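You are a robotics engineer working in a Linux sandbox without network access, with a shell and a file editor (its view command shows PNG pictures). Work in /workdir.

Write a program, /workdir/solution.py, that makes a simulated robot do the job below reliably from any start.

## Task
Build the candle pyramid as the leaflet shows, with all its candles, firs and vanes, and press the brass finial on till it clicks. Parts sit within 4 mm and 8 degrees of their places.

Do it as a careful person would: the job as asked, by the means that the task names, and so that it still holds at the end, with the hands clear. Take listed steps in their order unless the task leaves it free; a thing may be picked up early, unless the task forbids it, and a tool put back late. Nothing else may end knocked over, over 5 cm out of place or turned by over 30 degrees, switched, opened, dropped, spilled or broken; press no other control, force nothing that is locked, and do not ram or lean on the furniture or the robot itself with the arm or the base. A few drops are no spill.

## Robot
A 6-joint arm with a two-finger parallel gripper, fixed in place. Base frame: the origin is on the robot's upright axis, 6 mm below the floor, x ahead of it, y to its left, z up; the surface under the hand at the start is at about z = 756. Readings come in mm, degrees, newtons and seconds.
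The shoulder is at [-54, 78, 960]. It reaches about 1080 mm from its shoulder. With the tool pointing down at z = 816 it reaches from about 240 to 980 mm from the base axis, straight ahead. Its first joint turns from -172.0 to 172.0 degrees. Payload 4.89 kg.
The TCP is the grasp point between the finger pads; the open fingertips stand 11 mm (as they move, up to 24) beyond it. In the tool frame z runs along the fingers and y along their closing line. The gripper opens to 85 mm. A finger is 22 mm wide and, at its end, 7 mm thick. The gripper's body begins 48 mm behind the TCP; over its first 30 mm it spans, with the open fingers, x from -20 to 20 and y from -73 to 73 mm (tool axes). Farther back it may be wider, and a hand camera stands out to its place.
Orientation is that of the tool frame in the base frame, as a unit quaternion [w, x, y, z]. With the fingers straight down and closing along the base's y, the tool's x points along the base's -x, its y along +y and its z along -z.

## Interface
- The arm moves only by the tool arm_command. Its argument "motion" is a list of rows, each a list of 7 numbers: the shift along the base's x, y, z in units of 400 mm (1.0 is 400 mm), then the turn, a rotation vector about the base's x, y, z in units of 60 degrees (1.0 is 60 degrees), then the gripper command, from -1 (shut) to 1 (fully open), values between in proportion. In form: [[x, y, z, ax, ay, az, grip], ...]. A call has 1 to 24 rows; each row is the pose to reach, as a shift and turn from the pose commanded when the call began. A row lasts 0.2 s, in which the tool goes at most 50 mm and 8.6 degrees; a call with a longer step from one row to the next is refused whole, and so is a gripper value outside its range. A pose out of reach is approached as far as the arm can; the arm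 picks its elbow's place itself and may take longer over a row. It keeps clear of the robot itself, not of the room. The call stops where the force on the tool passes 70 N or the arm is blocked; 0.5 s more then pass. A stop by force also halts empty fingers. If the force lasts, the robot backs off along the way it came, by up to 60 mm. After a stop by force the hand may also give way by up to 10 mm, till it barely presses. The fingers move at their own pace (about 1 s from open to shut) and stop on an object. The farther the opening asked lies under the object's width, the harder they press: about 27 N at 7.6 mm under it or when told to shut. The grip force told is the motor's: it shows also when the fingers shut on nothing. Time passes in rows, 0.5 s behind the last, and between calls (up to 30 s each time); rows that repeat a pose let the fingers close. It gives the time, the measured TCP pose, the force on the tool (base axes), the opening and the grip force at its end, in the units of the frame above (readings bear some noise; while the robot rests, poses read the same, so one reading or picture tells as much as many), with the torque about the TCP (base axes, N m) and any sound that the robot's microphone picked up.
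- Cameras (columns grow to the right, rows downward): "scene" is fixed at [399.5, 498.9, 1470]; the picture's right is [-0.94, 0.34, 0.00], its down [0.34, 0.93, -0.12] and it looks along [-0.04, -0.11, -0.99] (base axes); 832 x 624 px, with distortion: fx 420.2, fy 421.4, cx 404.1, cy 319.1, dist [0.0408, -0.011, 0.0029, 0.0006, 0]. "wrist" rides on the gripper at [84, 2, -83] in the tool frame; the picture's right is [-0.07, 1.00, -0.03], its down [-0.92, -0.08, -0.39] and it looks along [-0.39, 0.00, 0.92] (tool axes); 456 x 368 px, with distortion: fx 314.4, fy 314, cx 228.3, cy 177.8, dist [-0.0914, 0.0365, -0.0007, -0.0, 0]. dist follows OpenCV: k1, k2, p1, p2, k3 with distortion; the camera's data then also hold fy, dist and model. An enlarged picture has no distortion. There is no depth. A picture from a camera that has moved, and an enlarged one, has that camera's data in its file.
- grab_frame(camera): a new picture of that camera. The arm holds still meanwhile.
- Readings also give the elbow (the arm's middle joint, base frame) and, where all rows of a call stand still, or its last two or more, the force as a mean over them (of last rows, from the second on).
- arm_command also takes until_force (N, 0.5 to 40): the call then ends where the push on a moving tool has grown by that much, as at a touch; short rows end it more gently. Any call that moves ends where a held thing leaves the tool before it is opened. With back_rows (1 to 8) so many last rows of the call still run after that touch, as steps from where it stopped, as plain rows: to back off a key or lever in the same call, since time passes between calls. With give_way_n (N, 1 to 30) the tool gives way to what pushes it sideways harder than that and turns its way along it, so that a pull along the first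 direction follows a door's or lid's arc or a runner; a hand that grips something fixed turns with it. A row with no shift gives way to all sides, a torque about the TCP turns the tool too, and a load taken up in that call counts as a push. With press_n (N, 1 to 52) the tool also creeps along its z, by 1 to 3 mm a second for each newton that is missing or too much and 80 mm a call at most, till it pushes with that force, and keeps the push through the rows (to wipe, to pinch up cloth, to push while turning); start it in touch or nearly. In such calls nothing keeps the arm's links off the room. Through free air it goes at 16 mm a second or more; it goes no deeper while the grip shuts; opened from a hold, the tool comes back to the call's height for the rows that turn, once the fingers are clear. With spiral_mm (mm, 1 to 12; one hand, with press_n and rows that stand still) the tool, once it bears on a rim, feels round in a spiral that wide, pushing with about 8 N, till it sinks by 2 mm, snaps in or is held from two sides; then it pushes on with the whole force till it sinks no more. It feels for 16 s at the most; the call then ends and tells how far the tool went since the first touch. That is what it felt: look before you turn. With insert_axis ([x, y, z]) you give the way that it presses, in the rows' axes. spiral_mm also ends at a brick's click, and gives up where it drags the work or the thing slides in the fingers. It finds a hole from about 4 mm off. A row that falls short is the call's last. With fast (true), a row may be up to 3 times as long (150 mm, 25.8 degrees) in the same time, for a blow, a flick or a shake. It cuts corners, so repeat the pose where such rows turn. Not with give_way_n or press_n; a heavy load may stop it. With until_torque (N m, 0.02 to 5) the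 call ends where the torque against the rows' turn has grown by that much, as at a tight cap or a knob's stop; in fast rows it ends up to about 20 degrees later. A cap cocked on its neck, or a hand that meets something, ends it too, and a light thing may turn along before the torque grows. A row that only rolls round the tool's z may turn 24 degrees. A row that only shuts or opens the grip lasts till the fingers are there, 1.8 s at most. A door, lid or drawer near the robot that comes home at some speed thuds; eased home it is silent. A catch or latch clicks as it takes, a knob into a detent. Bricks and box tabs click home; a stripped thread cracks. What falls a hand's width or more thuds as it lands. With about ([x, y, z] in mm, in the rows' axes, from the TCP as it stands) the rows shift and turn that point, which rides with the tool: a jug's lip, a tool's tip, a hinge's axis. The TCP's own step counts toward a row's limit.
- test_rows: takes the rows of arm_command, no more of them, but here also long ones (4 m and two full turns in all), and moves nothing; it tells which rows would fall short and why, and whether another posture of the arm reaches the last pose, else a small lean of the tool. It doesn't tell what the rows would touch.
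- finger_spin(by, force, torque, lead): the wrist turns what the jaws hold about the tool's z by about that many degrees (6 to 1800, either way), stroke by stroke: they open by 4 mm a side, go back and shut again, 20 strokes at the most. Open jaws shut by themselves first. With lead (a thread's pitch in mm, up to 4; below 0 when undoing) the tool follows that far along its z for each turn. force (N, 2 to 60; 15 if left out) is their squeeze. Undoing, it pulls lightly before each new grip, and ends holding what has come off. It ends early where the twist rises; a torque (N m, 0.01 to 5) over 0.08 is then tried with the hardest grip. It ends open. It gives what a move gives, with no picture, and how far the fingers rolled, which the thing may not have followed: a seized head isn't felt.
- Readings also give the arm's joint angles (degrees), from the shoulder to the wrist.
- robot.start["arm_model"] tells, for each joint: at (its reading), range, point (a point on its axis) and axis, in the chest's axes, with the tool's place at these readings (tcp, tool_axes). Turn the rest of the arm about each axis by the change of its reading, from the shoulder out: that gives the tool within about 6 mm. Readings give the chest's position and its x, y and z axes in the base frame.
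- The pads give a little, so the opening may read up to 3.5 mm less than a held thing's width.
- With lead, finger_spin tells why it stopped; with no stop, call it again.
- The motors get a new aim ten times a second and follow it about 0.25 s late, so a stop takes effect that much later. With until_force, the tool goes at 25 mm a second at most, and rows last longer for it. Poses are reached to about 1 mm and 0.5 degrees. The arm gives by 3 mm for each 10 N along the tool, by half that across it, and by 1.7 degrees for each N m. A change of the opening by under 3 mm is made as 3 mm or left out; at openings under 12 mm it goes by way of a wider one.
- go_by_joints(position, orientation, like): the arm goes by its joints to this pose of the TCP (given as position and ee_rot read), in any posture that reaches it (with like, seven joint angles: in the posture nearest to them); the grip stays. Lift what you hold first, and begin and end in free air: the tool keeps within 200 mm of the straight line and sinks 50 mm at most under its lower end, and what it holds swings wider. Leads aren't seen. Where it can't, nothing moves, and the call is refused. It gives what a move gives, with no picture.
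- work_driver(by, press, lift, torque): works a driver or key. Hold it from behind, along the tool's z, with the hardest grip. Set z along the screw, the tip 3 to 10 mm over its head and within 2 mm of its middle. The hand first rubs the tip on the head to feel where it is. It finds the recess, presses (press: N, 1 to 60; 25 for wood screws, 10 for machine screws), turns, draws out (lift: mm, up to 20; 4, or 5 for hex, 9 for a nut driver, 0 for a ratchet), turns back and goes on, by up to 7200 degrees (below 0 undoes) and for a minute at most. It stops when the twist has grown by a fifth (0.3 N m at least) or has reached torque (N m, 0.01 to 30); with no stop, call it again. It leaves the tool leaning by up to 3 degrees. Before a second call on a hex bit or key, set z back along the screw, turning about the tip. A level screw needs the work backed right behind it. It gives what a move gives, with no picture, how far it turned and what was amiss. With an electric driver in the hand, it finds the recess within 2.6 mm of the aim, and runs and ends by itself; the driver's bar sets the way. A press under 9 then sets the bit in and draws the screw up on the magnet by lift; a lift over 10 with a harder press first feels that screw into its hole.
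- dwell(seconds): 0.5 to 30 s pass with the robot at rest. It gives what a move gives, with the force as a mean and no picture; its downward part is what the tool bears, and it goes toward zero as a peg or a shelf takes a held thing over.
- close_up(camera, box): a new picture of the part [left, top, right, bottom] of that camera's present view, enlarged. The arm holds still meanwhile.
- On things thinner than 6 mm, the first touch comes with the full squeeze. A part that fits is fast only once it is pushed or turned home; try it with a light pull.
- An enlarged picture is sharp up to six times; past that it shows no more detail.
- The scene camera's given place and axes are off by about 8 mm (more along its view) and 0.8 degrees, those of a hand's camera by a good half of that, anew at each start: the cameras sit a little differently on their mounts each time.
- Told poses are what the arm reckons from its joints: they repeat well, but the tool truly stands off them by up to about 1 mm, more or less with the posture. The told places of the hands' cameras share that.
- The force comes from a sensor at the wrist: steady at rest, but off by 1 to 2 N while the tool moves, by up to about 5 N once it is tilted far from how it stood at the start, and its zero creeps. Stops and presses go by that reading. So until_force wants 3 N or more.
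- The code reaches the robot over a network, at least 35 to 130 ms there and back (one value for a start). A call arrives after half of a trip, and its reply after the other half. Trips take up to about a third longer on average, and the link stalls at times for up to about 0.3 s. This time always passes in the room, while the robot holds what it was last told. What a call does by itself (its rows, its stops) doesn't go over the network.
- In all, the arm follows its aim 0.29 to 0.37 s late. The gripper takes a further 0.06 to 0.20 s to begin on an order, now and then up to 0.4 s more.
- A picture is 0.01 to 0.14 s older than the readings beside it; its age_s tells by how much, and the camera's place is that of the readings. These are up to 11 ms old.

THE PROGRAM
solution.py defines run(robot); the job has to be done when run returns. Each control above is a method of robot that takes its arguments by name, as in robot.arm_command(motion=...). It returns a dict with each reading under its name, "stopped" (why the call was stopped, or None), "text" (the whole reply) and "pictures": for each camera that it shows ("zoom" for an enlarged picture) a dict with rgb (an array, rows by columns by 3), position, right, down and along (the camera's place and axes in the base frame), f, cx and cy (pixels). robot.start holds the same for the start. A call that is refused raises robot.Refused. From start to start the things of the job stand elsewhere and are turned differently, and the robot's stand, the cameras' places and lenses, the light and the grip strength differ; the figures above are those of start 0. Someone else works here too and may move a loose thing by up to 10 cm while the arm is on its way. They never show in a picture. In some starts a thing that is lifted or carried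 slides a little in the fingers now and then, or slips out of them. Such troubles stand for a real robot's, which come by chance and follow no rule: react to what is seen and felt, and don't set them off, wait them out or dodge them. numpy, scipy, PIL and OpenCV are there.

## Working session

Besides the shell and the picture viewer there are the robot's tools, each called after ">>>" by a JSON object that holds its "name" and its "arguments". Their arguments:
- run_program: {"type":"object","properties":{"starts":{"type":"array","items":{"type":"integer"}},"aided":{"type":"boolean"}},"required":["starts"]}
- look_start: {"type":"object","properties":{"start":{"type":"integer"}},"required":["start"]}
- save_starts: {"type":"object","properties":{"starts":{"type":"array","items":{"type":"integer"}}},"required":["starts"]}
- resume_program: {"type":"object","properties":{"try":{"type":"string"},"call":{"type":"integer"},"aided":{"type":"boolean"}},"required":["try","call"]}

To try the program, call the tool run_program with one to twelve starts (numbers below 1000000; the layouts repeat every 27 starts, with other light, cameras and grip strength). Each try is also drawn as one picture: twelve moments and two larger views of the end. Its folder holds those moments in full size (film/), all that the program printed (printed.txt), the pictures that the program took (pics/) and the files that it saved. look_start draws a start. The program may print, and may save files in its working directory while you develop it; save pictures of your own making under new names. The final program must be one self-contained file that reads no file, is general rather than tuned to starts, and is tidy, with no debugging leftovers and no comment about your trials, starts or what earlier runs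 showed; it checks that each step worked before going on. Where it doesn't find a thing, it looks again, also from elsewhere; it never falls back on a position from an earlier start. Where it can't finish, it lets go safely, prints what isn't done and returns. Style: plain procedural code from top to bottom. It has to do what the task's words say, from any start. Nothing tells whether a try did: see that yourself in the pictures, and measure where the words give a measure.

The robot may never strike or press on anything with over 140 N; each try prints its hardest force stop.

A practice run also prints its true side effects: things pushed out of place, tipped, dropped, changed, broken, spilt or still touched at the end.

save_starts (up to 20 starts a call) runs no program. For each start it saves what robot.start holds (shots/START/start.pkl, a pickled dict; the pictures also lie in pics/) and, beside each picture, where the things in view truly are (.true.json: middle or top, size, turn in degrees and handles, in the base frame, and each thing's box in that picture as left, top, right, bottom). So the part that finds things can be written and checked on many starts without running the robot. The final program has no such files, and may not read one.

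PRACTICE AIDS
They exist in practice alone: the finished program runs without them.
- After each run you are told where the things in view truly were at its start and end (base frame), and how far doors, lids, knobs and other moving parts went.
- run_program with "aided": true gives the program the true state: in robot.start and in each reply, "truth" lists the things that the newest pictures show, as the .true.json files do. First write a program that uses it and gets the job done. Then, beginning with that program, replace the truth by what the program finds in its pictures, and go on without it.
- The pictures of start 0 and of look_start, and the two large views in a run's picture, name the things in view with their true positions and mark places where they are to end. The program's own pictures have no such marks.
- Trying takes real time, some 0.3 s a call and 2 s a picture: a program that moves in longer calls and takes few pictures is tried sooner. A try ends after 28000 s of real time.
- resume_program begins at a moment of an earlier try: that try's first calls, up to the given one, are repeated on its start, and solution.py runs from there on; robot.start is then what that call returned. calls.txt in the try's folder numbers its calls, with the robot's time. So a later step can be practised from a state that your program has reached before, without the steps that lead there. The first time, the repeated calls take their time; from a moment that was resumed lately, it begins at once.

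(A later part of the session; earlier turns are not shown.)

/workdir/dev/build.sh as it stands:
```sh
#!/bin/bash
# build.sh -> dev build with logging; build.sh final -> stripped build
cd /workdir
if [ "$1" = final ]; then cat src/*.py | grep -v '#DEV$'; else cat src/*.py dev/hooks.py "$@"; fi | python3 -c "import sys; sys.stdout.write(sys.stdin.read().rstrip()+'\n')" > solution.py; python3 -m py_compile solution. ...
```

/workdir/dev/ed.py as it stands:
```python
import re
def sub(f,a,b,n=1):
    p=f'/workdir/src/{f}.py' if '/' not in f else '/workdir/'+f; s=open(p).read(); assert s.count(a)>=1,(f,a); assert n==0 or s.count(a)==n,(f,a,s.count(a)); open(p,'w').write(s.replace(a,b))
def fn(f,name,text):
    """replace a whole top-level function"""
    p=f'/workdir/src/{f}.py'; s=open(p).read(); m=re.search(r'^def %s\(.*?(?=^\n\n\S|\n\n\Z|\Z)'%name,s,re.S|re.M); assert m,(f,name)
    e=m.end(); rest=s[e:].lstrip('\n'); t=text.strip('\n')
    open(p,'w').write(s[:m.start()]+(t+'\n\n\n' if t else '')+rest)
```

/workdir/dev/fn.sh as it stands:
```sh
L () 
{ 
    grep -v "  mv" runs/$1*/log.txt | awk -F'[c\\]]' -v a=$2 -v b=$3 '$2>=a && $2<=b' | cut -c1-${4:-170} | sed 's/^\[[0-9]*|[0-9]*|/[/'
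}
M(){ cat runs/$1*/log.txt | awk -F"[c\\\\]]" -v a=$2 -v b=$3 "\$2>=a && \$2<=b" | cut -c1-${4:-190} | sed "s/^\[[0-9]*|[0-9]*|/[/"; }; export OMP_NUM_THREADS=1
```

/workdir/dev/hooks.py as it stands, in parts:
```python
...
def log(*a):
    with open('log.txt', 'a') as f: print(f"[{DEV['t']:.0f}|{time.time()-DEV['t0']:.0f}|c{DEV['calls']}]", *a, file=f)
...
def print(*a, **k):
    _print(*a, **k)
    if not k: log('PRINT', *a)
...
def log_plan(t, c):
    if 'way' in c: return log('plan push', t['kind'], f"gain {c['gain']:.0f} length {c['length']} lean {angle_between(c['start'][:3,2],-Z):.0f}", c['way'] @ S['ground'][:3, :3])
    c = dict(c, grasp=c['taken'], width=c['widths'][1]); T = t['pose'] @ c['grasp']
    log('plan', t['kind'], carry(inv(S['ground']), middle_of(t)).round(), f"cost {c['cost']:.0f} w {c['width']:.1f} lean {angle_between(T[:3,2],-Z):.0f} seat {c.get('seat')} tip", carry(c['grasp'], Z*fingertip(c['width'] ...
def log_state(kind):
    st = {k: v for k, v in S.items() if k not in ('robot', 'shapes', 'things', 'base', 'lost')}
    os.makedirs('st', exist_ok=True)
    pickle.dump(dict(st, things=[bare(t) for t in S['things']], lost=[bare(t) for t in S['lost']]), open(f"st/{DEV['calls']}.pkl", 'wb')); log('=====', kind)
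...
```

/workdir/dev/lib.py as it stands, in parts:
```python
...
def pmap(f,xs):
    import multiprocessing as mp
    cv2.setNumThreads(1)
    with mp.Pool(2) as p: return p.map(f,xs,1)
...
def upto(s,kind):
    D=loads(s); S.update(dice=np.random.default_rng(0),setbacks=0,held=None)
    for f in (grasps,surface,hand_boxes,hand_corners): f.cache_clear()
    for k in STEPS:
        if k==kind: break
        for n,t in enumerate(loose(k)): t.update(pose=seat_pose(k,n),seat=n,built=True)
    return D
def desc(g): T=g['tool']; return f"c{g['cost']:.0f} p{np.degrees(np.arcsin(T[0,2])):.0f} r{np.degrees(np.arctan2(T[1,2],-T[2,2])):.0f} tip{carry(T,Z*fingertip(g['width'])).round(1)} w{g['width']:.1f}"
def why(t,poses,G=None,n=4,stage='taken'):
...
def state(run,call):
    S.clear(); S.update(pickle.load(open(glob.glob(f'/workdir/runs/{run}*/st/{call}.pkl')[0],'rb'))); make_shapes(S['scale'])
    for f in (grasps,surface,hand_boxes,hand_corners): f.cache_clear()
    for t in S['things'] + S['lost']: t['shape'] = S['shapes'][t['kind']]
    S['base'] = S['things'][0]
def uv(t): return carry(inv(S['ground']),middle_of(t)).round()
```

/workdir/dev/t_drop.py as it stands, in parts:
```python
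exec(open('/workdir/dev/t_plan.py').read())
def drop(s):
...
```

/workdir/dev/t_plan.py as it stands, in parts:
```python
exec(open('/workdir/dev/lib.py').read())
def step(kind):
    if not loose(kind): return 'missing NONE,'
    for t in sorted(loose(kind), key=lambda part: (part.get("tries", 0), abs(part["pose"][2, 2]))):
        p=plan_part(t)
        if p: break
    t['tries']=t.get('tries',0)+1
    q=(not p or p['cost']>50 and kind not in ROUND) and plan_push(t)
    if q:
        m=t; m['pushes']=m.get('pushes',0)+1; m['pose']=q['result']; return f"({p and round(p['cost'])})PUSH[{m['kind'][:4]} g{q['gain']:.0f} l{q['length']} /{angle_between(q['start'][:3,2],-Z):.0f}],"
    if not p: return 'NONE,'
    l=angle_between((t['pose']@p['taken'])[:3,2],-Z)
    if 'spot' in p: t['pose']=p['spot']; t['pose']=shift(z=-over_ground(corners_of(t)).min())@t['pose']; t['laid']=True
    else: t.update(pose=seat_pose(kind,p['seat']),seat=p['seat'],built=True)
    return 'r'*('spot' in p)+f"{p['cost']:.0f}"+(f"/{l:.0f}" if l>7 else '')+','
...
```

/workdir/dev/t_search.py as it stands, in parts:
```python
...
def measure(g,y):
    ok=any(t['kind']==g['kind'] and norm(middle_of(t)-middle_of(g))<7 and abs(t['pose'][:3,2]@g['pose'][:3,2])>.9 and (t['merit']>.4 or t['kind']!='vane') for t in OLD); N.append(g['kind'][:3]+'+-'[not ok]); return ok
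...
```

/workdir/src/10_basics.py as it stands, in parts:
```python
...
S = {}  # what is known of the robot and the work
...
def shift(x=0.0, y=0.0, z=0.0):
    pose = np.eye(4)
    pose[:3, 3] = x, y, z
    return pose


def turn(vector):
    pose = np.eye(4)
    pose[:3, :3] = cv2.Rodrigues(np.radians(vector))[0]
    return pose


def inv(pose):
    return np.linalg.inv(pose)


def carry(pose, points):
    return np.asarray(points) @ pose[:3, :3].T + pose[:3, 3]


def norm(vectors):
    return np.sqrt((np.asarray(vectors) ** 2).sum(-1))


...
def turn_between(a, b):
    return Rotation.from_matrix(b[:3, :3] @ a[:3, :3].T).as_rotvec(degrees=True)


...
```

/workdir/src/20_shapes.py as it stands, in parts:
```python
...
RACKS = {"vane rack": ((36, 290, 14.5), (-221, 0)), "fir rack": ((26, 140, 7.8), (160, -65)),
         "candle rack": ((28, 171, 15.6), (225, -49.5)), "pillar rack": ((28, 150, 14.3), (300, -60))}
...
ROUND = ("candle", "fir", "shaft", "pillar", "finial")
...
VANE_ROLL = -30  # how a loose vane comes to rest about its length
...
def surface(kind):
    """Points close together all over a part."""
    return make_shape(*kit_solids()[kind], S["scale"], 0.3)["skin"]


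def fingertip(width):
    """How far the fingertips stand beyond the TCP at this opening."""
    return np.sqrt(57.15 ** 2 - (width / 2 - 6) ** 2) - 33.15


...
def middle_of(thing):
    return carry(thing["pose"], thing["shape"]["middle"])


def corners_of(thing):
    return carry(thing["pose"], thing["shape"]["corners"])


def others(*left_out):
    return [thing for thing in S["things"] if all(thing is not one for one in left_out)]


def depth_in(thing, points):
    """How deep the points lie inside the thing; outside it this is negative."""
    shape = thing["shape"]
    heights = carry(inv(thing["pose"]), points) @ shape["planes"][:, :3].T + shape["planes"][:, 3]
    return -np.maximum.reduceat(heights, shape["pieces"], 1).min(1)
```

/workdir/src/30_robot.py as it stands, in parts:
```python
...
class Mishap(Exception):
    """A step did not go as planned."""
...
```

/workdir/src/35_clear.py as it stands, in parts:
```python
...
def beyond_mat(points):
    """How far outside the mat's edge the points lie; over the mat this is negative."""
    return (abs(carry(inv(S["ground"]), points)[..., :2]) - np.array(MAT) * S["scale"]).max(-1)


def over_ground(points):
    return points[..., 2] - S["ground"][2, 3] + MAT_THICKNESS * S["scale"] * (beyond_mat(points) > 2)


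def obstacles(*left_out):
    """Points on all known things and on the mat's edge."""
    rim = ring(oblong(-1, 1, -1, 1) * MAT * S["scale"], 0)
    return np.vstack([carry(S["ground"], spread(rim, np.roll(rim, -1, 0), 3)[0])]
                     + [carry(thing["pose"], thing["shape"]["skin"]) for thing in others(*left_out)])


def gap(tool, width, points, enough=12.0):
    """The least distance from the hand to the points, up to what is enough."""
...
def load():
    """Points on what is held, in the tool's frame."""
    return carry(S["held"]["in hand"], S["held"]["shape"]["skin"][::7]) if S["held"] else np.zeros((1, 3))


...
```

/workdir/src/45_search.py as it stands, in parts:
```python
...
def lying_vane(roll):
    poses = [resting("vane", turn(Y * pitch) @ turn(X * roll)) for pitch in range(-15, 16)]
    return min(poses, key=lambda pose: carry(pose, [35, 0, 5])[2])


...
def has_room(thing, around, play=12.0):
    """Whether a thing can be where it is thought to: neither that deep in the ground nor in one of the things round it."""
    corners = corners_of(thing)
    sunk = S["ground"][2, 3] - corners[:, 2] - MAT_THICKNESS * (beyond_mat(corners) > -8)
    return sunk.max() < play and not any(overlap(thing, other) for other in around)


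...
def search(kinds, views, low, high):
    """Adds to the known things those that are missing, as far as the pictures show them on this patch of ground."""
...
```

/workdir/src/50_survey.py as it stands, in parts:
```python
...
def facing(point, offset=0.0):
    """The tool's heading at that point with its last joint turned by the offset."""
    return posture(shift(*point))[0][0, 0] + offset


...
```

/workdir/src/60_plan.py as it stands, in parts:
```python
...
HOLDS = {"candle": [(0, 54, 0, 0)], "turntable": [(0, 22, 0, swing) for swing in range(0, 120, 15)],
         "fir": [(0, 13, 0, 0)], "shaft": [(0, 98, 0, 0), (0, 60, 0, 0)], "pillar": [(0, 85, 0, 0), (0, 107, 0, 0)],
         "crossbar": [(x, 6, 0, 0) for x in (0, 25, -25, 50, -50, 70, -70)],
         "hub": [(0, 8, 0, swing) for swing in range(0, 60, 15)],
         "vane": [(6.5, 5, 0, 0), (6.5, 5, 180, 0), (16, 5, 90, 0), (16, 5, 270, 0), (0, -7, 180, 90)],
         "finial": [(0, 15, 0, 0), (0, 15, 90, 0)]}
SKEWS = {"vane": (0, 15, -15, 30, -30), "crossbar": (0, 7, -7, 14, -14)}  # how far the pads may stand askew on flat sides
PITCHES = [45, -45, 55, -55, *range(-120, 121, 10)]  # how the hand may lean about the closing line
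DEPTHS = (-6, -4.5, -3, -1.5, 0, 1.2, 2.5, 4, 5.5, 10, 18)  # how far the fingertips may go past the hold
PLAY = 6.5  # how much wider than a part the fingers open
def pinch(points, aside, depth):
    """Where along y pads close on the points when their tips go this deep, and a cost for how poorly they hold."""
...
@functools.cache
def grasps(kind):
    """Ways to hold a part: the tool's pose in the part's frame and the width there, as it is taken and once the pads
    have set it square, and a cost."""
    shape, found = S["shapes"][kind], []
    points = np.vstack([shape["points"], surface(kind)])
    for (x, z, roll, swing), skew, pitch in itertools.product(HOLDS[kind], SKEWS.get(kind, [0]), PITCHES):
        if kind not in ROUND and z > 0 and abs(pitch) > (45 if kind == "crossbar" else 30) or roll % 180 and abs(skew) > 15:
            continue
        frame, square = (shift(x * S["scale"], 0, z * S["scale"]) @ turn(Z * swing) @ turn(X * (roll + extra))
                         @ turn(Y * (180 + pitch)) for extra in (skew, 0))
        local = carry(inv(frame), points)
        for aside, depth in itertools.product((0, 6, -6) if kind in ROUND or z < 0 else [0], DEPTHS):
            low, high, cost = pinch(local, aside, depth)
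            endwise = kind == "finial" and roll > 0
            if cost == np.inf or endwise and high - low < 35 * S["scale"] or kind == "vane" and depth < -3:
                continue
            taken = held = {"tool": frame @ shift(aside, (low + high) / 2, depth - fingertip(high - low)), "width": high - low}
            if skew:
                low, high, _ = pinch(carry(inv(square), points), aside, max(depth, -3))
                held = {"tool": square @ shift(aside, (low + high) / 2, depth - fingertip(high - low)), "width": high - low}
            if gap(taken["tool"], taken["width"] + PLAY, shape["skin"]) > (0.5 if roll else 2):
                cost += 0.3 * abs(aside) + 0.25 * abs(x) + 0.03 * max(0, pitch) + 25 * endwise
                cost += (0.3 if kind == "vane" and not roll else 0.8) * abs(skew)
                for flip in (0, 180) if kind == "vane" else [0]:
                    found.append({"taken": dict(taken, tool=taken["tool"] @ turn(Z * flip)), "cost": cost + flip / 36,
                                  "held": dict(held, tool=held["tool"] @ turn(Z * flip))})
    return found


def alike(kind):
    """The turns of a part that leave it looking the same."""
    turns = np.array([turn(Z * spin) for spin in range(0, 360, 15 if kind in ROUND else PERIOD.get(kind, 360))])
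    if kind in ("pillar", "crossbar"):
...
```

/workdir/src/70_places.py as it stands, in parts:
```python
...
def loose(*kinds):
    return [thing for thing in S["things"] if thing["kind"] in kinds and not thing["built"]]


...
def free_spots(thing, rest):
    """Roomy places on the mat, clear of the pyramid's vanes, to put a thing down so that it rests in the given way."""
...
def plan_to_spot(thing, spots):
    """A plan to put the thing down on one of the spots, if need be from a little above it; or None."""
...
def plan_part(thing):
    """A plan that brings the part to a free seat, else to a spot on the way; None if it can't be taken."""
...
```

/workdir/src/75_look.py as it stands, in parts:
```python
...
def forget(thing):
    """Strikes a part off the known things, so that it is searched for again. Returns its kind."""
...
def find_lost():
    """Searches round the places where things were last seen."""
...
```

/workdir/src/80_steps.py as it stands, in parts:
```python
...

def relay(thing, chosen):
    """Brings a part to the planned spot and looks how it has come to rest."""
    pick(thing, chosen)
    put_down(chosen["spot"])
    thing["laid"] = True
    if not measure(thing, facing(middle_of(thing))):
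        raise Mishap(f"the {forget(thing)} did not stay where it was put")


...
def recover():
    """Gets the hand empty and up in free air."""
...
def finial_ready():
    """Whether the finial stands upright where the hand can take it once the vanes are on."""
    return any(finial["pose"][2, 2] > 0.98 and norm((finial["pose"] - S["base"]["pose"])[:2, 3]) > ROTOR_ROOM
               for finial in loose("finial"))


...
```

```bash
cd /workdir && . dev/fn.sh && python3 - <<'E'
exec(open('dev/ed.py').read())
sub('80_steps','''    else:
        relay(thing, chosen)


def set_aside''','''    else:
        relay(thing, chosen)
    thing["tries"] = 0


def set_aside''')
sub('dev/t_plan.py',"    t['tries']=t.get('tries',0)+1\n","")
E
cat > dev/t_moved.py <<'E'
exec(open('/workdir/dev/t_plan.py').read())
def moved(a):
    s,seed=a; rng=np.random.default_rng(s*100+seed); msg=''; t0=time.time()
    for kind in os.environ.get('K','vane').split():
        upto(s,kind if kind!='finial' else 'crossbar'); F=[t for t in loose(kind) if over_ground(corners_of(t)).min()<3 and (kind!='vane' or t['pose'][2,2]<.98)]
        F=[t for t in F if all(depth_in(r,carry(t['pose'],t['shape']['skin'])).max()<2 for r in loose(*RACKS))]
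        if not F: continue
        t=F[rng.integers(len(F))]; p0=t['pose']; tree=cKDTree(obstacles(t)); L=loose('leaflet')[0]
        for _ in range(100):
            a=rng.uniform(0,6.283); t['pose']=shift(*rng.uniform(40,100)*np.array([np.cos(a),np.sin(a)]))@p0
            sk=carry(t['pose'],t['shape']['skin']); b=beyond_mat(sk); l=carry(inv(L['pose']),sk)
            if (b.max()<0 or b.min()>3) and (b.max()<0)==(beyond_mat(carry(p0,t['shape']['middle']))<0) and tree.query(sk)[0].min()>8 and has_room(t,others(t)) and not ((abs(l[:,0])<210)&(l[:,2]<0)).any(): break
        else: continue
        msg+=f' {kind[:3]}{uv(t)[:2].astype(int)}:'
        if kind=='finial':
            for _ in range(4):
                if not finial_ready() and not msg.endswith('NONE,'): msg+=step(kind)
            msg+='!'*(not finial_ready()); continue
        for o in loose(kind):
            if o is not t: o['tries']=9
        for _ in range(6):
            if not t['built'] and not msg.endswith('NONE,'): msg+=step(kind,t)
        msg+='!'*(not t['built'])
    if msg: print(f'{s}({s%27}).{seed}'+msg+f' t{time.time()-t0:.0f}',flush=True)
N=int(os.environ.get('N',3))
pmap(moved,[tuple(map(int,a.split('.'))) for a in sys.argv[1:]] or [(s,k) for s in range(108,135) for k in range(N)])
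E
python3 - <<'E'
exec(open('/workdir/dev/ed.py').read())
sub('dev/t_plan.py',"def step(kind):","def step(kind,only=None):")
sub('dev/t_plan.py',"for t in sorted(loose(kind), key","for t in [only] if only else sorted(loose(kind), key")
E
time N=4 timeout 570 python3 dev/t_moved.py
```

```text
108(0).1 van[-246  310]:18/33, t2
108(0).0 van[-282  298]:18/33, t2
108(0).2 van[-366  200]:18/33, t1
108(0).3 van[-342  182]:18/33, t1
109(1).0 van[-346  191]:23/32, t2
109(1).1 van[-301  291]:30, t2
109(1).3 van[-324  203]:24/32, t2
109(1).2 van[-275  304]:31, t2
111(3).0 van[-293  306]:29, t2
111(3).1 van[-338  298]:29, t2
111(3).3 van[-324  210]:19/30, t1
111(3).2 van[-257  336]:36/11, t2
112(4).0 van[-224  343]:19/31, t2
112(4).1 van[-359  273]:18/33, t1
112(4).2 van[-333  214]:18/33, t1
112(4).3 van[-306  272]:18/33, t1
113(5).0 van[-348  266]:17/32, t2
113(5).1 van[-247  259]:17/32, t1
113(5).2 van[-389  164]:17/32, t1
113(5).3 van[-255  268]:17/32, t1
114(6).0 van[-357 -227]:30/19, t2
114(6).1 van[-242 -257]:30/19, t2
114(6).2 van[-228 -255]:28/30, t2
114(6).3 van[-286 -244]:30/19, t2
116(8).0 van[-332  308]:21/35, t2
116(8).1 van[-264 -213]:r45/27,19/30, t5
116(8).3 van[-343  191]:20/30, t1
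116(8).2 van[-291 -223]:r60/48,19/33, t11
117(9).0 van[-264 -213]:r42/23,29/18, t16
117(9).1 van[-325 -231]:r42/23,29/18, t15
117(9).2 van[-353 -191]:r42/23,29/18, t15
117(9).3 van[-335 -231]:r42/23,29/18, t14
119(11).1 van[-383  226]:17/30, t1
119(11).2 van[-354  215]:21/30, t2
119(11).3 van[-374  262]:20/34, t1
120(12).0 van[-256  227]:40/24, t2
120(12).1 van[-386 -184]:39/28, t1
120(12).2 van[-315 -214]:44/37, t1
120(12).3 van[-346  191]:20/31, t1
122(14).0 van[-286  240]:18/32, t1
122(14).1 van[-334  245]:18/32, t1
122(14).2 van[-288  216]:18/32, t1
122(14).3 van[-329  320]:18/32, t1
124(16).0 van[-365  265]:21/31, t2
119(11).0 van[-235  305]:NONE,! t24
124(16).1 van[-270  268]:48/39, t2
124(16).2 van[-292 -118]:23/31, t2
124(16).3 van[-298 -119]:23/31, t2
125(17).0 van[-388 -190]:25/36, t2
125(17).1 van[-346 -216]:31/18, t2
125(17).2 van[-328 -226]:32, t2
125(17).3 van[-255 -262]:32, t2
126(18).0 van[-388  245]:17/31, t2
126(18).1 van[-331  302]:21/31, t2
126(18).2 van[-286  282]:30/40, t2
126(18).3 van[-295  280]:25/34, t2
127(19).0 van[-237  288]:18/31, t2
127(19).1 van[-316  315]:19/31, t1
127(19).2 van[-322  217]:18/31, t1
127(19).3 van[-340  296]:18/31, t1
128(20).0 van[-401 -215]:33/19, t2
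128(20).1 van[-343 -232]:39/28, t2
128(20).2 van[-402 -167]:31/19, t1
128(20).3 van[-380 -126]:29/19, t1
129(21).0 van[-351  217]:18/32, t2
129(21).1 van[-342  235]:18/32, t1
129(21).2 van[-372  194]:21/30, t1
129(21).3 van[-289  281]:18/32, t1
130(22).0 van[-363  213]:20/30, t2
130(22).1 van[-255  244]:17/32, t1
130(22).2 van[-271  303]:17/32, t2
130(22).3 van[-270  286]:17/32, t1
131(23).1 van[-364  176]:22/30, t1
131(23).2 van[-374  242]:22/34, t1
131(23).0 van[-263  291]:(56)PUSH[vane g3 l28 /40],NONE,! t12
134(26).0 van[-322  281]:30, t2
134(26).1 van[-421  235]:30, t2
134(26).2 van[-346  273]:30, t2
134(26).3 van[-370  189]:30, t2
131(23).3 van[-237  222]:NONE,! t30
real	2m13.727s
user	4m7.023s
sys	0m1.289s
```

```bash
cd /workdir && . dev/fn.sh && python3 - <<'E'
exec(open('dev/ed.py').read())
sub('60_plan','(16, 5, 270, 0), (0, -7, 180, 90)],','(16, 5, 270, 0), (0, -7, 180, 90), (13, 5, 0, 90)],')
fn('60_plan','grasps','''
def grasps(kind):
    """Ways to hold a part: the tool's pose in the part's frame and the width there, as it is taken and once the pads
    have set it square, and a cost."""
    shape, found = S["shapes"][kind], []
    points = np.vstack([shape["points"], surface(kind)])
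    for (x, z, roll, swing), skew, pitch in itertools.product(HOLDS[kind], SKEWS.get(kind, [0]), PITCHES):
        endwise = kind == "finial" and roll > 0 or kind == "vane" and swing > 0 and z > 0
        any_way = kind in ROUND or z < 0 or endwise
        steepest = 120 if any_way else 45 if kind == "crossbar" else 30
        if abs(pitch) > steepest or abs(skew) > (0 if endwise else 15 if roll % 180 else 30):
            continue
        frame, square = (shift(x * S["scale"], 0, z * S["scale"]) @ turn(Z * swing) @ turn(X * (roll + extra))
                         @ turn(Y * (180 + pitch)) for extra in (skew, 0))
        local = carry(inv(frame), points)
        for aside, depth in itertools.product((0, 6, -6) if any_way else [0], DEPTHS):
            low, high, cost = pinch(local, aside, depth)
            on_ends = 34.3 < (high - low) / S["scale"] < 36.3
            if cost == np.inf or (not on_ends if endwise else kind == "vane" and (depth < -3 or high - low > 30)):
                continue
            taken = held = {"tool": frame @ shift(aside, (low + high) / 2, depth - fingertip(high - low)), "width": high - low}
            if skew:
                low, high, _ = pinch(carry(inv(square), points), aside, max(depth, -3))
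                held = {"tool": square @ shift(aside, (low + high) / 2, depth - fingertip(high - low)), "width": high - low}
            if gap(taken["tool"], taken["width"] + PLAY, shape["skin"]) > (0.5 if roll or endwise else 2):
                cost += 0.3 * abs(aside) + 0.25 * abs(x) + 0.03 * max(0, pitch) + 25 * endwise
                cost += (0.3 if kind == "vane" and not roll else 0.8) * abs(skew)
                for flip in (0, 180) if kind == "vane" else [0]:
                    found.append({"taken": dict(taken, tool=taken["tool"] @ turn(Z * flip)), "cost": cost + flip / 36,
                                  "held": dict(held, tool=held["tool"] @ turn(Z * flip))})
    return found
''')
E
cat > /tmp/a.py <<'E'
exec(open('/workdir/dev/lib.py').read())
for run,c in (('023_start266',886),('023_start270',882)):
    state(run,c)
    S['setbacks']=0
    G=grasps('vane'); print(len(G), len(grasps('finial')))
    E=[g for g in G if g['taken']['width']>30]
    if c==886:
        for g in E[::2]: print(desc(dict(g['taken'],cost=g['cost'])))
        print(sorted({round(g['taken']['width']/S['scale'],1) for g in grasps('finial')}))
        print(sorted({round(g['taken']['width']/S['scale']) for g in grasps('vane')}))
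    v=loose('vane')[0]
    why(v,v['pose'][None],E,n=6)
    t0=time.time(); p=plan_part(v); print(p and {k:p[k] for k in p if k in('cost','widths','seat')},time.time()-t0)
E
python3 /tmp/a.py; python3 dev/t_moved.py 119.0 131.0 131.3
```

```text
3686 1351
c69 p0 r45 tip[12.3 -4.2  8.9] w32.4
c47 p0 r45 tip[12.3 -3.2  7.9] w32.4
c71 p0 r45 tip[12.3  0.  13.2] w32.4
c49 p0 r45 tip[12.3  1.1 12.1] w32.4
c43 p0 r45 tip[12.3  2.1 11. ] w32.4
c68 p0 r55 tip[12.3 -1.5 13. ] w32.4
c48 p0 r55 tip[12.3 -0.2 12.2] w32.4
c48 p0 r60 tip[12.3 -0.9 12.1] w32.4
c66 p0 r50 tip[12.3 -4.6  8.5] w32.4
c68 p0 r50 tip[12.3 -0.7 13.1] w32.4
c48 p0 r50 tip[12.3  0.4 12.2] w32.4
c47 p0 r40 tip[12.3 -2.9  8.1] w32.4
c49 p0 r40 tip[12.3  1.7 12. ] w32.4
c42 p0 r40 tip[12.3  2.7 10.8] w32.4
c49 p0 r30 tip[12.3 -2.2  8.6] w32.4
c41 p0 r30 tip[12.3 -1.5  7.3] w32.4
c38 p0 r30 tip[12.3 -0.8  6. ] w32.4
c51 p0 r30 tip[12.3 -7.4  5.6] w32.4
c43 p0 r30 tip[12.3 -6.7  4.3] w32.4
c51 p0 r30 tip[12.3  2.9 11.6] w32.4
c43 p0 r30 tip[12.3  3.7 10.3] w32.4
c39 p0 r30 tip[12.3  4.4  9. ] w32.4
c51 p0 r20 tip[12.3 -1.5  8.9] w32.4
c41 p0 r20 tip[12.3 -1.   7.5] w32.4
c53 p0 r20 tip[12.3 -7.2  6.9] w32.4
c43 p0 r20 tip[12.3 -6.7  5.5] w32.4
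c53 p0 r20 tip[12.3  4.1 11. ] w32.4
c45 p0 r10 tip[12.3 -6.4  6.6] w32.4
c52 p-0 r-120 tip[12.3  0.9 -2.8] w32.4
[np.float64(17.4), np.float64(18.0), np.float64(36.0)]
[6, 7, 8, 9, 10, 11, 12, 13, 14, 15, 16, 17, 18, 19, 20, 21, 22, 23, 24, 25, 26, 27, 28, 29, 30, 31, 32, 35]
 reachable 56
  ground 13.5 gap 12.0 room 9.8 arm 35 c69 p0 r45 tip[12.3 -4.2  8.9] w32.4 lean 17
  ground 12.1 gap 12.0 room 9.3 arm 35 c47 p0 r45 tip[12.3 -3.2  7.9] w32.4 lean 17
  ground 13.9 gap 12.0 room 12.0 arm 35 c68 p0 r55 tip[12.3 -1.5 13. ] w32.4 lean 26
  ground 12.6 gap 12.0 room 12.0 arm 35 c48 p0 r55 tip[12.3 -0.2 12.2] w32.4 lean 26
  ground 12.0 gap 12.0 room 12.0 arm 35 c48 p0 r60 tip[12.3 -0.9 12.1] w32.4 lean 31
  ground 12.5 gap 12.0 room 12.0 arm 35 c66 p0 r50 tip[12.3 -4.6  8.5] w32.4 lean 22
{'widths': (np.float64(32.42035126825455), np.float64(32.42035126825455)), 'cost': np.float64(55.47069794371516)} 9.034847259521484
3730 1372
 reachable 56
  ground 12.5 gap 12.0 room 12.0 arm 35 c66 p0 r45 tip[12.3 -4.2  9. ] w32.6 lean 17
  ground 11.1 gap 12.0 room 12.0 arm 35 c47 p0 r45 tip[12.3 -3.2  7.9] w32.6 lean 17
  ground 14.0 gap 12.0 room 12.0 arm 35 c67 p0 r45 tip[12.3  0.  13.2] w32.6 lean 17
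  ground 12.6 gap 12.0 room 12.0 arm 35 c48 p0 r45 tip[12.3  1.1 12.1] w32.6 lean 17
  ground 11.2 gap 12.0 room 12.0 arm 35 c42 p0 r45 tip[12.3  2.1 11.1] w32.6 lean 17
  ground 12.9 gap 12.0 room 12.0 arm 35 c67 p0 r55 tip[12.3 -1.5 13.1] w32.6 lean 26
{'widths': (np.float64(32.58643038088184), np.float64(32.58643038088184)), 'cost': np.float64(71.8059144527803), 'seat': 0} 5.387505531311035
131(23).0 van[-263  291]:r49/14,30/31, t6
119(11).0 van[-235  305]:r61/23,30, t8
131(23).3 van[-237  222]:r52/18,30/31, t16
```

```bash
cd /workdir && cat dev/x_lay.py; cat > dev/x_end.py <<'E'
_grasps = grasps
ONLY = {}
def grasps(kind):
    G = _grasps(kind)
    if kind == 'vane' and ONLY:
        return [g for g in G if g['taken']['width'] / S['scale'] > 34 and abs(np.degrees(np.arctan2(g['taken']['tool'][1, 2], -g['taken']['tool'][2, 2])) - ONLY['r']) < 2]
    return G
def build():
    for r in (30, 45, 55, 20, 50):
        ONLY['r'] = r
        try:
            log_state('vane'); find_lost()
            t = min(loose('vane'), key=lambda v: v['pose'][2, 2])
            if not measure(t, facing(middle_of(t))): raise Mishap(f"a {forget(t)} is not where it was")
            c = plan_to_spot(t, free_spots(t, lying_vane(VANE_ROLL)))
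            if not c: print('no plan', r); continue
            log_plan(t, c); relay(t, c)
            print('ok', r, (t['pose'] - c['spot'])[:3, 3].round(1), turn_between(t['pose'], c['spot']).round())
        except Mishap as e:
            print('Setback', r, e); recover()
E
bash dev/build.sh dev/x_end.py
```

```text
_add_part = add_part
def add_part(kind):
    if kind == 'fir' and not S.get('xlaid'):
        t = min(loose('fir'), key=lambda t: (lambda p: p['cost'] if p else 999)(plan_part(t)))
        measure(t, facing(middle_of(t)))
        c = plan_to_spot(t, free_spots(t, resting('fir', turn(Y*103))))
        S['xlaid'] = True
        if c:
            log_plan(t, c); relay(t, c); t['laid'] = False; return
    _add_part(kind)
2106 solution.py
```

>>> {"name": "run_program", "arguments": {"starts": [266,270,278,265], "aided": true}}

```text
start 266: the program ran to its end; ended at 277 s after 155 calls; force stops 0; side effects: none; picture: runs/024_start266/film.png
truly, at the start (base frame, mm): red pyramid candle middle [568.0, 488.0, 790.0], turned 171.0 degrees; red pyramid candle middle [567.0, 532.0, 790.0], turned 126.0 degrees; red pyramid candle middle [565.0, 576.0, 790.0], turned 99.0 degrees; red pyramid candle middle [564.0, 620.0, 790.0], turned -11.0 degrees; white turntable middle [228.0, 452.0, 771.0], turned 168.0 degrees; green peg fir middle [589.0, 457.0, 781.0], turned 105.0 degrees; green peg fir middle [516.0, 414.0, 774.0], turned 3.0 degrees; green peg fir middle [436.0, 488.0, 781.0], turned 62.0 degrees; pyramid shaft middle [620.0, 481.0, 823.0], turned -94.0 degrees; turned pillar middle [637.0, 546.0, 816.0], turned 2.0 degrees; turned pillar middle [635.0, 603.0, 816.0], turned -65.0 degrees; pyramid crossbar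 middle [663.0, 747.0, 761.0], turned -77.0 degrees; vane hub middle [339.0, 440.0, 763.0], turned -163.0 degrees; pyramid vane middle [114.0, 467.0, 769.0], turned -178.0 degrees; pyramid vane middle [113.0, 514.0, 769.0], turned -178.0 degrees; pyramid vane middle [111.0, 561.0, 769.0], turned -178.0 degrees
truly, at the end (base frame, mm): red pyramid candle middle [568.0, 488.0, 790.0], turned 171.0 degrees; red pyramid candle middle [567.0, 532.0, 790.0], turned 126.0 degrees; red pyramid candle middle [565.0, 576.0, 790.0], turned 99.0 degrees; red pyramid candle middle [564.0, 620.0, 790.0], turned -11.0 degrees; white turntable middle [228.0, 452.0, 771.0], turned 168.0 degrees; green peg fir middle [589.0, 457.0, 781.0], turned 105.0 degrees; green peg fir middle [516.0, 414.0, 774.0], turned 3.0 degrees; green peg fir middle [436.0, 488.0, 781.0], turned 62.0 degrees; pyramid shaft middle [620.0, 481.0, 823.0], turned -94.0 degrees; turned pillar middle [637.0, 546.0, 816.0], turned 2.0 degrees; turned pillar middle [635.0, 603.0, 816.0], turned -65.0 degrees; pyramid crossbar middle [663.0, 747.0, 761.0], turned -77.0 degrees; vane hub middle [339.0, 440.0, 763.0], turned -163.0 degrees; pyramid vane middle [114.0, 467.0, 769.0], turned -178.0 degrees; pyramid vane middle [113.0, 514.0, 769.0], turned -178.0 degrees; pyramid vane middle [111.0, 561.0, 769.0], turned -178.0 degrees
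ok 30 [-0.2  0.8  0.5] [-0. -0.  1.]
ok 45 [1.1 1.5 0.6] [-0. -0.  2.]
Setback 55 the fingers did not close on the vane as they should
ok 20 [0.  1.  0.7] [ 0. -0.  0.]
ok 50 [-0.5  0.2  0.7] [ 0. -0.  0.]
Not done: candle, turntable, fir, shaft, pillar, crossbar, hub, vane, finial.

start 270: the program ran to its end; ended at 326 s after 183 calls; force stops 0; side effects: none; picture: runs/024_start270/film.png
truly, at the start (base frame, mm): red pyramid candle middle [730.0, 247.0, 799.0], turned -13.0 degrees; red pyramid candle middle [740.0, 290.0, 799.0], turned 77.0 degrees; red pyramid candle middle [750.0, 333.0, 799.0], turned 96.0 degrees; red pyramid candle middle [759.0, 377.0, 799.0], turned 151.0 degrees; white turntable middle [416.0, 277.0, 780.0], turned -106.0 degrees; green peg fir middle [723.0, 352.0, 790.0], turned -69.0 degrees; green peg fir middle [778.0, 179.0, 782.0], turned -173.0 degrees; green peg fir middle [890.0, 264.0, 782.0], turned -114.0 degrees; pyramid shaft middle [799.0, 232.0, 831.0], turned 144.0 degrees; turned pillar middle [811.0, 287.0, 825.0], turned -13.0 degrees; turned pillar middle [804.0, 360.0, 825.0], turned -84.0 degrees; pyramid crossbar middle [837.0, 463.0, 770.0], turned 85.0 degrees; vane hub middle [535.0, 257.0, 771.0], turned 120.0 degrees; pyramid vane middle [284.0, 342.0, 777.0], turned 167.0 degrees; pyramid vane middle [294.0, 388.0, 777.0], turned 167.0 degrees; pyramid vane middle [305.0, 434.0, 777.0], turned 167.0 degrees
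truly, at the end (base frame, mm): red pyramid candle middle [730.0, 247.0, 799.0], turned -13.0 degrees; red pyramid candle middle [740.0, 290.0, 799.0], turned 77.0 degrees; red pyramid candle middle [750.0, 333.0, 799.0], turned 96.0 degrees; red pyramid candle middle [759.0, 377.0, 799.0], turned 151.0 degrees; white turntable middle [416.0, 277.0, 780.0], turned -106.0 degrees; green peg fir middle [723.0, 352.0, 790.0], turned -69.0 degrees; green peg fir middle [778.0, 179.0, 782.0], turned -173.0 degrees; green peg fir middle [890.0, 264.0, 782.0], turned -114.0 degrees; pyramid shaft middle [799.0, 232.0, 831.0], turned 144.0 degrees; turned pillar middle [811.0, 287.0, 825.0], turned -13.0 degrees; turned pillar middle [804.0, 360.0, 825.0], turned -84.0 degrees; pyramid crossbar middle [837.0, 463.0, 770.0], turned 85.0 degrees; vane hub middle [535.0, 257.0, 771.0], turned 120.0 degrees; pyramid vane middle [284.0, 342.0, 777.0], turned 167.0 degrees; pyramid vane middle [294.0, 388.0, 777.0], turned 167.0 degrees; pyramid vane middle [305.0, 434.0, 777.0], turned 167.0 degrees
ok 30 [-0.3  1.5  1.4] [-1. -0.  1.]
ok 45 [-0.8 -0.4  1.1] [-1. -0. -1.]
ok 55 [-0.6  0.9  1.3] [-1. -0. -0.]
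ok 20 [-0.2  0.3  1.2] [-1. -0.  0.]
ok 50 [-0.6  1.3  1. ] [-1. -0.  1.]
Not done: candle, turntable, fir, shaft, pillar, crossbar, hub, vane, finial.

start 278: the program ran to its end; ended at 225 s after 127 calls; force stops 0; side effects: none; picture: runs/024_start278/film.png
truly, at the start (base frame, mm): red pyramid candle middle [731.0, 203.0, 796.0], turned 59.0 degrees; red pyramid candle middle [741.0, 246.0, 796.0], turned -13.0 degrees; red pyramid candle middle [752.0, 289.0, 796.0], turned -84.0 degrees; red pyramid candle middle [781.0, 313.0, 796.0], turned 166.0 degrees; white turntable middle [406.0, 307.0, 777.0], turned 58.0 degrees; green peg fir middle [628.0, 190.0, 787.0], turned 55.0 degrees; green peg fir middle [849.0, 253.0, 787.0], turned -70.0 degrees; green peg fir middle [643.0, 283.0, 787.0], turned -27.0 degrees; pyramid shaft middle [788.0, 233.0, 829.0], turned -151.0 degrees; turned pillar middle [774.0, 202.0, 822.0], turned -168.0 degrees; turned pillar middle [797.0, 291.0, 822.0], turned -26.0 degrees; pyramid crossbar middle [874.0, 439.0, 767.0], turned -156.0 degrees; vane hub middle [520.0, 253.0, 769.0], turned -39.0 degrees; pyramid vane middle [215.0, 261.0, 761.0], turned 143.0 degrees; pyramid vane middle [299.0, 352.0, 775.0], turned 166.0 degrees; pyramid vane middle [310.0, 397.0, 775.0], turned 166.0 degrees
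truly, at the end (base frame, mm): red pyramid candle middle [731.0, 203.0, 796.0], turned 59.0 degrees; red pyramid candle middle [741.0, 246.0, 796.0], turned -13.0 degrees; red pyramid candle middle [752.0, 289.0, 796.0], turned -84.0 degrees; red pyramid candle middle [781.0, 313.0, 796.0], turned 166.0 degrees; white turntable middle [406.0, 307.0, 777.0], turned 58.0 degrees; green peg fir middle [628.0, 190.0, 787.0], turned 55.0 degrees; green peg fir middle [849.0, 253.0, 787.0], turned -70.0 degrees; green peg fir middle [643.0, 283.0, 787.0], turned -27.0 degrees; pyramid shaft middle [788.0, 233.0, 829.0], turned -151.0 degrees; turned pillar middle [774.0, 202.0, 822.0], turned -168.0 degrees; turned pillar middle [797.0, 291.0, 822.0], turned -26.0 degrees; vane hub middle [520.0, 253.0, 769.0], turned -39.0 degrees; pyramid vane middle [588.0, 262.0, 767.0], turned -74.0 degrees; pyramid vane middle [299.0, 352.0, 775.0], turned 166.0 degrees; pyramid vane middle [310.0, 397.0, 775.0], turned 166.0 degrees; pyramid vane middle [321.0, 443.0, 775.0], turned 166.0 degrees
no plan 30
ok 45 [-0.1  1.   1.4] [-1. -0.  0.]
no plan 55
no plan 20
no plan 50
Not done: candle, turntable, fir, shaft, pillar, crossbar, hub, vane, finial.

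start 265: the program ran to its end; ended at 339 s after 192 calls; force stops 0; side effects: none; picture: runs/024_start265/film.png
truly, at the start (base frame, mm): red pyramid candle middle [583.0, 507.0, 785.0], turned -173.0 degrees; red pyramid candle middle [563.0, 598.0, 785.0], turned -37.0 degrees; red pyramid candle middle [552.0, 627.0, 785.0], turned 153.0 degrees; red pyramid candle middle [556.0, 690.0, 785.0], turned 29.0 degrees; white turntable middle [284.0, 482.0, 765.0], turned 100.0 degrees; green peg fir middle [457.0, 586.0, 776.0], turned 92.0 degrees; green peg fir middle [561.0, 473.0, 768.0], turned 19.0 degrees; green peg fir middle [741.0, 527.0, 768.0], turned 23.0 degrees; pyramid shaft middle [671.0, 518.0, 818.0], turned -129.0 degrees; turned pillar middle [658.0, 602.0, 812.0], turned 8.0 degrees; turned pillar middle [650.0, 660.0, 812.0], turned 8.0 degrees; pyramid crossbar middle [659.0, 798.0, 755.0], turned 39.0 degrees; vane hub middle [464.0, 472.0, 757.0], turned -62.0 degrees; pyramid vane middle [108.0, 420.0, 750.0], turned 125.0 degrees; pyramid vane middle [120.0, 512.0, 763.0], turned -172.0 degrees; pyramid vane middle [113.0, 560.0, 763.0], turned -172.0 degrees
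truly, at the end (base frame, mm): red pyramid candle middle [583.0, 507.0, 785.0], turned -173.0 degrees; red pyramid candle middle [563.0, 598.0, 785.0], turned -37.0 degrees; red pyramid candle middle [552.0, 627.0, 785.0], turned 153.0 degrees; red pyramid candle middle [556.0, 690.0, 785.0], turned 29.0 degrees; white turntable middle [284.0, 482.0, 765.0], turned 100.0 degrees; green peg fir middle [457.0, 586.0, 776.0], turned 92.0 degrees; green peg fir middle [561.0, 473.0, 768.0], turned 19.0 degrees; pyramid shaft middle [671.0, 518.0, 818.0], turned -129.0 degrees; turned pillar middle [658.0, 602.0, 812.0], turned 8.0 degrees; turned pillar middle [650.0, 660.0, 812.0], turned 8.0 degrees; pyramid crossbar middle [659.0, 798.0, 755.0], turned 39.0 degrees; vane hub middle [464.0, 472.0, 757.0], turned -62.0 degrees; pyramid vane middle [370.0, 530.0, 754.0], turned -52.0 degrees; pyramid vane middle [120.0, 512.0, 763.0], turned -172.0 degrees; pyramid vane middle [113.0, 560.0, 763.0], turned -172.0 degrees; pyramid vane middle [106.0, 608.0, 763.0], turned -172.0 degrees
Setback 30 a vane is not where it was
ok 45 [-0.7  1.1  1.4] [-1. -1.  0.]
ok 55 [-0.3  0.3  1.2] [-1. -0.  1.]
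ok 20 [-0.   1.3  1.3] [-1. -0.  0.]
ok 50 [-1.3  0.7  1.4] [-1. -0.  0.]
Not done: candle, turntable, fir, shaft, pillar, crossbar, hub, vane, finial.
```

```bash
cd /workdir && . dev/fn.sh && bash dev/build.sh && (N=4 K="finial" python3 dev/t_moved.py > /tmp/m_fin.txt 2>&1; N=3 K="candle turntable fir shaft pillar crossbar hub" python3 dev/t_moved.py > /tmp/m_rest.txt 2>&1; echo done); grep -c . /tmp/m_*.txt; grep '!' /tmp/m_*.txt
```

```text
2086 solution.py
done
/tmp/m_fin.txt:99
/tmp/m_rest.txt:81
/tmp/m_rest.txt:124(16).2 tur[-126  -84]:4, fir[338 -17]:NONE,! sha[325 -60]:11/10, cro[267  70]:11/11, hub[ -5 -79]:6, t13
/tmp/m_rest.txt:127(19).1 can[117 -51]:3, tur[-32 -82]:4, fir[ 364 -183]:10, sha[314 -99]:2, pil[315 -95]:5, cro[344 180]:(None)PUSH[cros g9 l28 /40],NONE,! hub[ 80 -93]:8, t9
/tmp/m_rest.txt:129(21).0 can[167  64]:3, tur[-122  -87]:4, fir[ 216 -250]:10, sha[245 -45]:3, cro[369 225]:NONE,! hub[ 76 -62]:7, t10
/tmp/m_rest.txt:129(21).1 can[250 -25]:5, tur[-129  -98]:4, fir[  81 -189]:10, sha[245 -59]:3, cro[384 175]:NONE,! hub[-47 -76]:7, t10
/tmp/m_rest.txt:132(24).0 can[248 -64]:3, tur[-108  -83]:4, fir[330 -18]:NONE,! pil[330 -54]:9/10, cro[265  81]:17/20, hub[ 16 -64]:7, t12
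```

```bash
cd /workdir && . dev/fn.sh && grep -o "fin\[.*" /tmp/m_fin.txt | awk -F: '{print $2}' | sed 's/ t.*//' | tr '\n' ' ' | cut -c1-3000; echo; grep -o "^[0-9().]*\|cro\[[^h]*" /tmp/m_rest.txt | paste -s | sed 's/\t1/\n1/g' | grep -i "push\|r[5-9][0-9]" | cut -c1-200; cat > /tmp/a.py <<'E'
exec(open('/workdir/dev/lib.py').read())
# history of moves by someone
for run in sorted(glob.glob('/workdir/runs/*')):
    cs=sorted(int(os.path.basename(f)[:-4]) for f in glob.glob(f'{run}/st/*'))
    if not cs or not os.path.exists(run+'/log.txt'): continue
    import re
    for m in re.finditer(r'c(\d+)\] PRINT (?:Setback|Trying again)[ 0-9]*:? a (\w+) is not where',open(run+'/log.txt').read()):
        c,k=int(m[1]),m[2]
        a=[x for x in cs if x<c][-1]; b=[x for x in cs if x>c][1:2]
        if not b: continue
        A,B=(pickle.load(open(f'{run}/st/{x}.pkl','rb')) for x in (a,b[0]))
        f=lambda D:[carry(inv(A['ground']),t['pose'][:3,3]) for t in D['things'] if t['kind']==k and not t['built']]
        gone=[p.round().astype(int).tolist() for p in f(A) if all(norm(p-q)>8 for q in f(B))]
        s=re.search(r'search %s (.*)'%k,open(run+'/log.txt').read()[m.end():])
        pl=re.search(r'plan %s (\[.*?\])'%k,open(run+'/log.txt').read()[m.end():])
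        print(run[-12:],int(run.split('start')[1])%27,c,k,gone,'->',pl and pl[1])
E
python3 /tmp/a.py
```

```text
r42/49, r42/49, r42/49, r42/49, r39/48, r40/19,r42/35, r37,r40/50, r45/35, r44/35, r44/35, r44/35, r36/43, r44/42, r35/42, r35/52, r16/9,r42/35, r32,r40/50, r40/49, r9,r41/35, r23/11,r39/50, r32,r40/50, r23/25,r39/50, r31/27,r39/50, r15/7,r39/50, r33/14,r42/35, r44/46, r37/56, r49/41, r14,r42/35, r17/11,r42/35, r14,r42/35, r14,r42/35, r23/19,r39/50, r12,r39/50, r21/9,r39/50, r42/57, r31/22,r39/50, r41/57, r41/57, r41/57, r36/48, r36/48, r36/48, r36/48, r40/51, r40/51, r41/51, r40/51, r22/10,r46/40, r45/44, r47/17,r40/50, r40/48, r40/48, r40/48, r50/48, r43/9,r40/50, r43/25,r41/35, r57/37,r41/35, r40/48, r56/37,r41/35, r44/48, r40/48, r19/9,r41/35, r9,r39/40, r9,r39/40, r29/13,r39/40, r38/48, r38/48, r38/48, r38/48, r39/47, r48/47, r39/47, r40/47, r9,r39/40, r43/49, r43/49, r43/49, r41/49, r41/49, r41/49, r41/49, r36,r40/50, r33,r39/50, r39/50, r35,r39/50, r11,r38/50, r35,r39/50, r10,r38/50, r10,r38/50, r35/25,r42/35, r49/40,r40/50, r10,r38/50, r48/40,r40/50, r49/40,r40/50, r40/51, r44/57, r40/41, r14,r42/35, 

127(19).0	cro[413  65]:(None)PUSH[cros g19 l73 /32],18/25, 
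127(19).1	cro[344 180]:(None)PUSH[cros g9 l28 /40],NONE,! 
127(19).2	cro[420  43]:(None)PUSH[cros g19 l73 /32],17/25, 
129(21).2	cro[262 251]:(67)PUSH[cros g4 l33 /32],r56/41,6, 
012_start113 5 686 vane [[13, 67, 165]] -> [ -1. 156.   7.]
012_start113 5 707 vane [[26, 49, 165], [-36, 130, 13]] -> [ -1. 156.   7.]
012_start113 5 721 vane [[26, 49, 165]] -> [ -1. 156.   7.]
012_start113 5 742 vane [] -> [ -1. 156.   6.]
015_start139 4 214 turntable [[-107, -81, 0]] -> [ -67. -104.   16.]
015_start144 9 305 candle [[76, -90, 1]] -> [100. -71.   6.]
015_start155 20 959 vane [] -> [-283. -142.   21.]
015_start155 20 977 vane [] -> [-283. -142.   21.]
015_start155 20 994 vane [] -> [-283. -142.   21.]
015_start155 20 1010 vane [] -> [-283. -142.   21.]
015_start155 20 1027 vane [] -> [-283. -142.   21.]
015_start155 20 1044 vane [] -> [-283. -142.   21.]
017_start165 3 775 finial [[-177, 30, 8]] -> [-173.  112.    9.]
017_start170 8 178 candle [[234, 7, 0]] -> [234.   7.  38.]
017_start170 8 200 candle [] -> [234.   7.  38.]
017_start170 8 222 candle [] -> None
017_start180 18 555 finial [[-85, -138, -11]] -> [ -86. -134.    9.]
017_start180 18 736 finial [[93, -1, 31]] -> [ -86. -134.    9.]
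019_start189 0 630 finial [[100, 4, 16]] -> [  62. -120.    8.]
019_start197 8 1052 vane [] -> [-122.  -49.    4.]
019_start199 10 542 finial [[-120, -114, 8]] -> [-174.  -48.    8.]
019_start199 10 627 finial [[-164, -56, 1]] -> [-174.  -48.    8.]
019_start214 25 224 turntable [[-128, -120, 0]] -> [-132.  -90.   16.]
020_start223 7 643 finial [] -> None
020_start223 7 724 finial [[-85, -6, 15]] -> None
020_start223 7 822 finial [] -> None
020_start224 8 1071 vane [] -> [-303. -175.    1.]
020_start240 24 646 hub [[14, -112, 0]] -> [  99. -102.    7.]
022_start245 2 400 fir [[-135, -75, 0], [-60, -90, -1]] -> [ -74. -133.    9.]
023_start266 23 657 vane [[-202, -117, 15], [-275, 253, 4]] -> [-243. -117.   15.]
023_start268 25 524 finial [[367, -60, 1]] -> [362. -59.   1.]
023_start290 20 671 finial [[-120, -97, 8]] -> [ -78. -123.    8.]
024_start265 22 84 vane [[-257, -201, 3], [-260, 182, 4]] -> [-278. -163.    3.]
```

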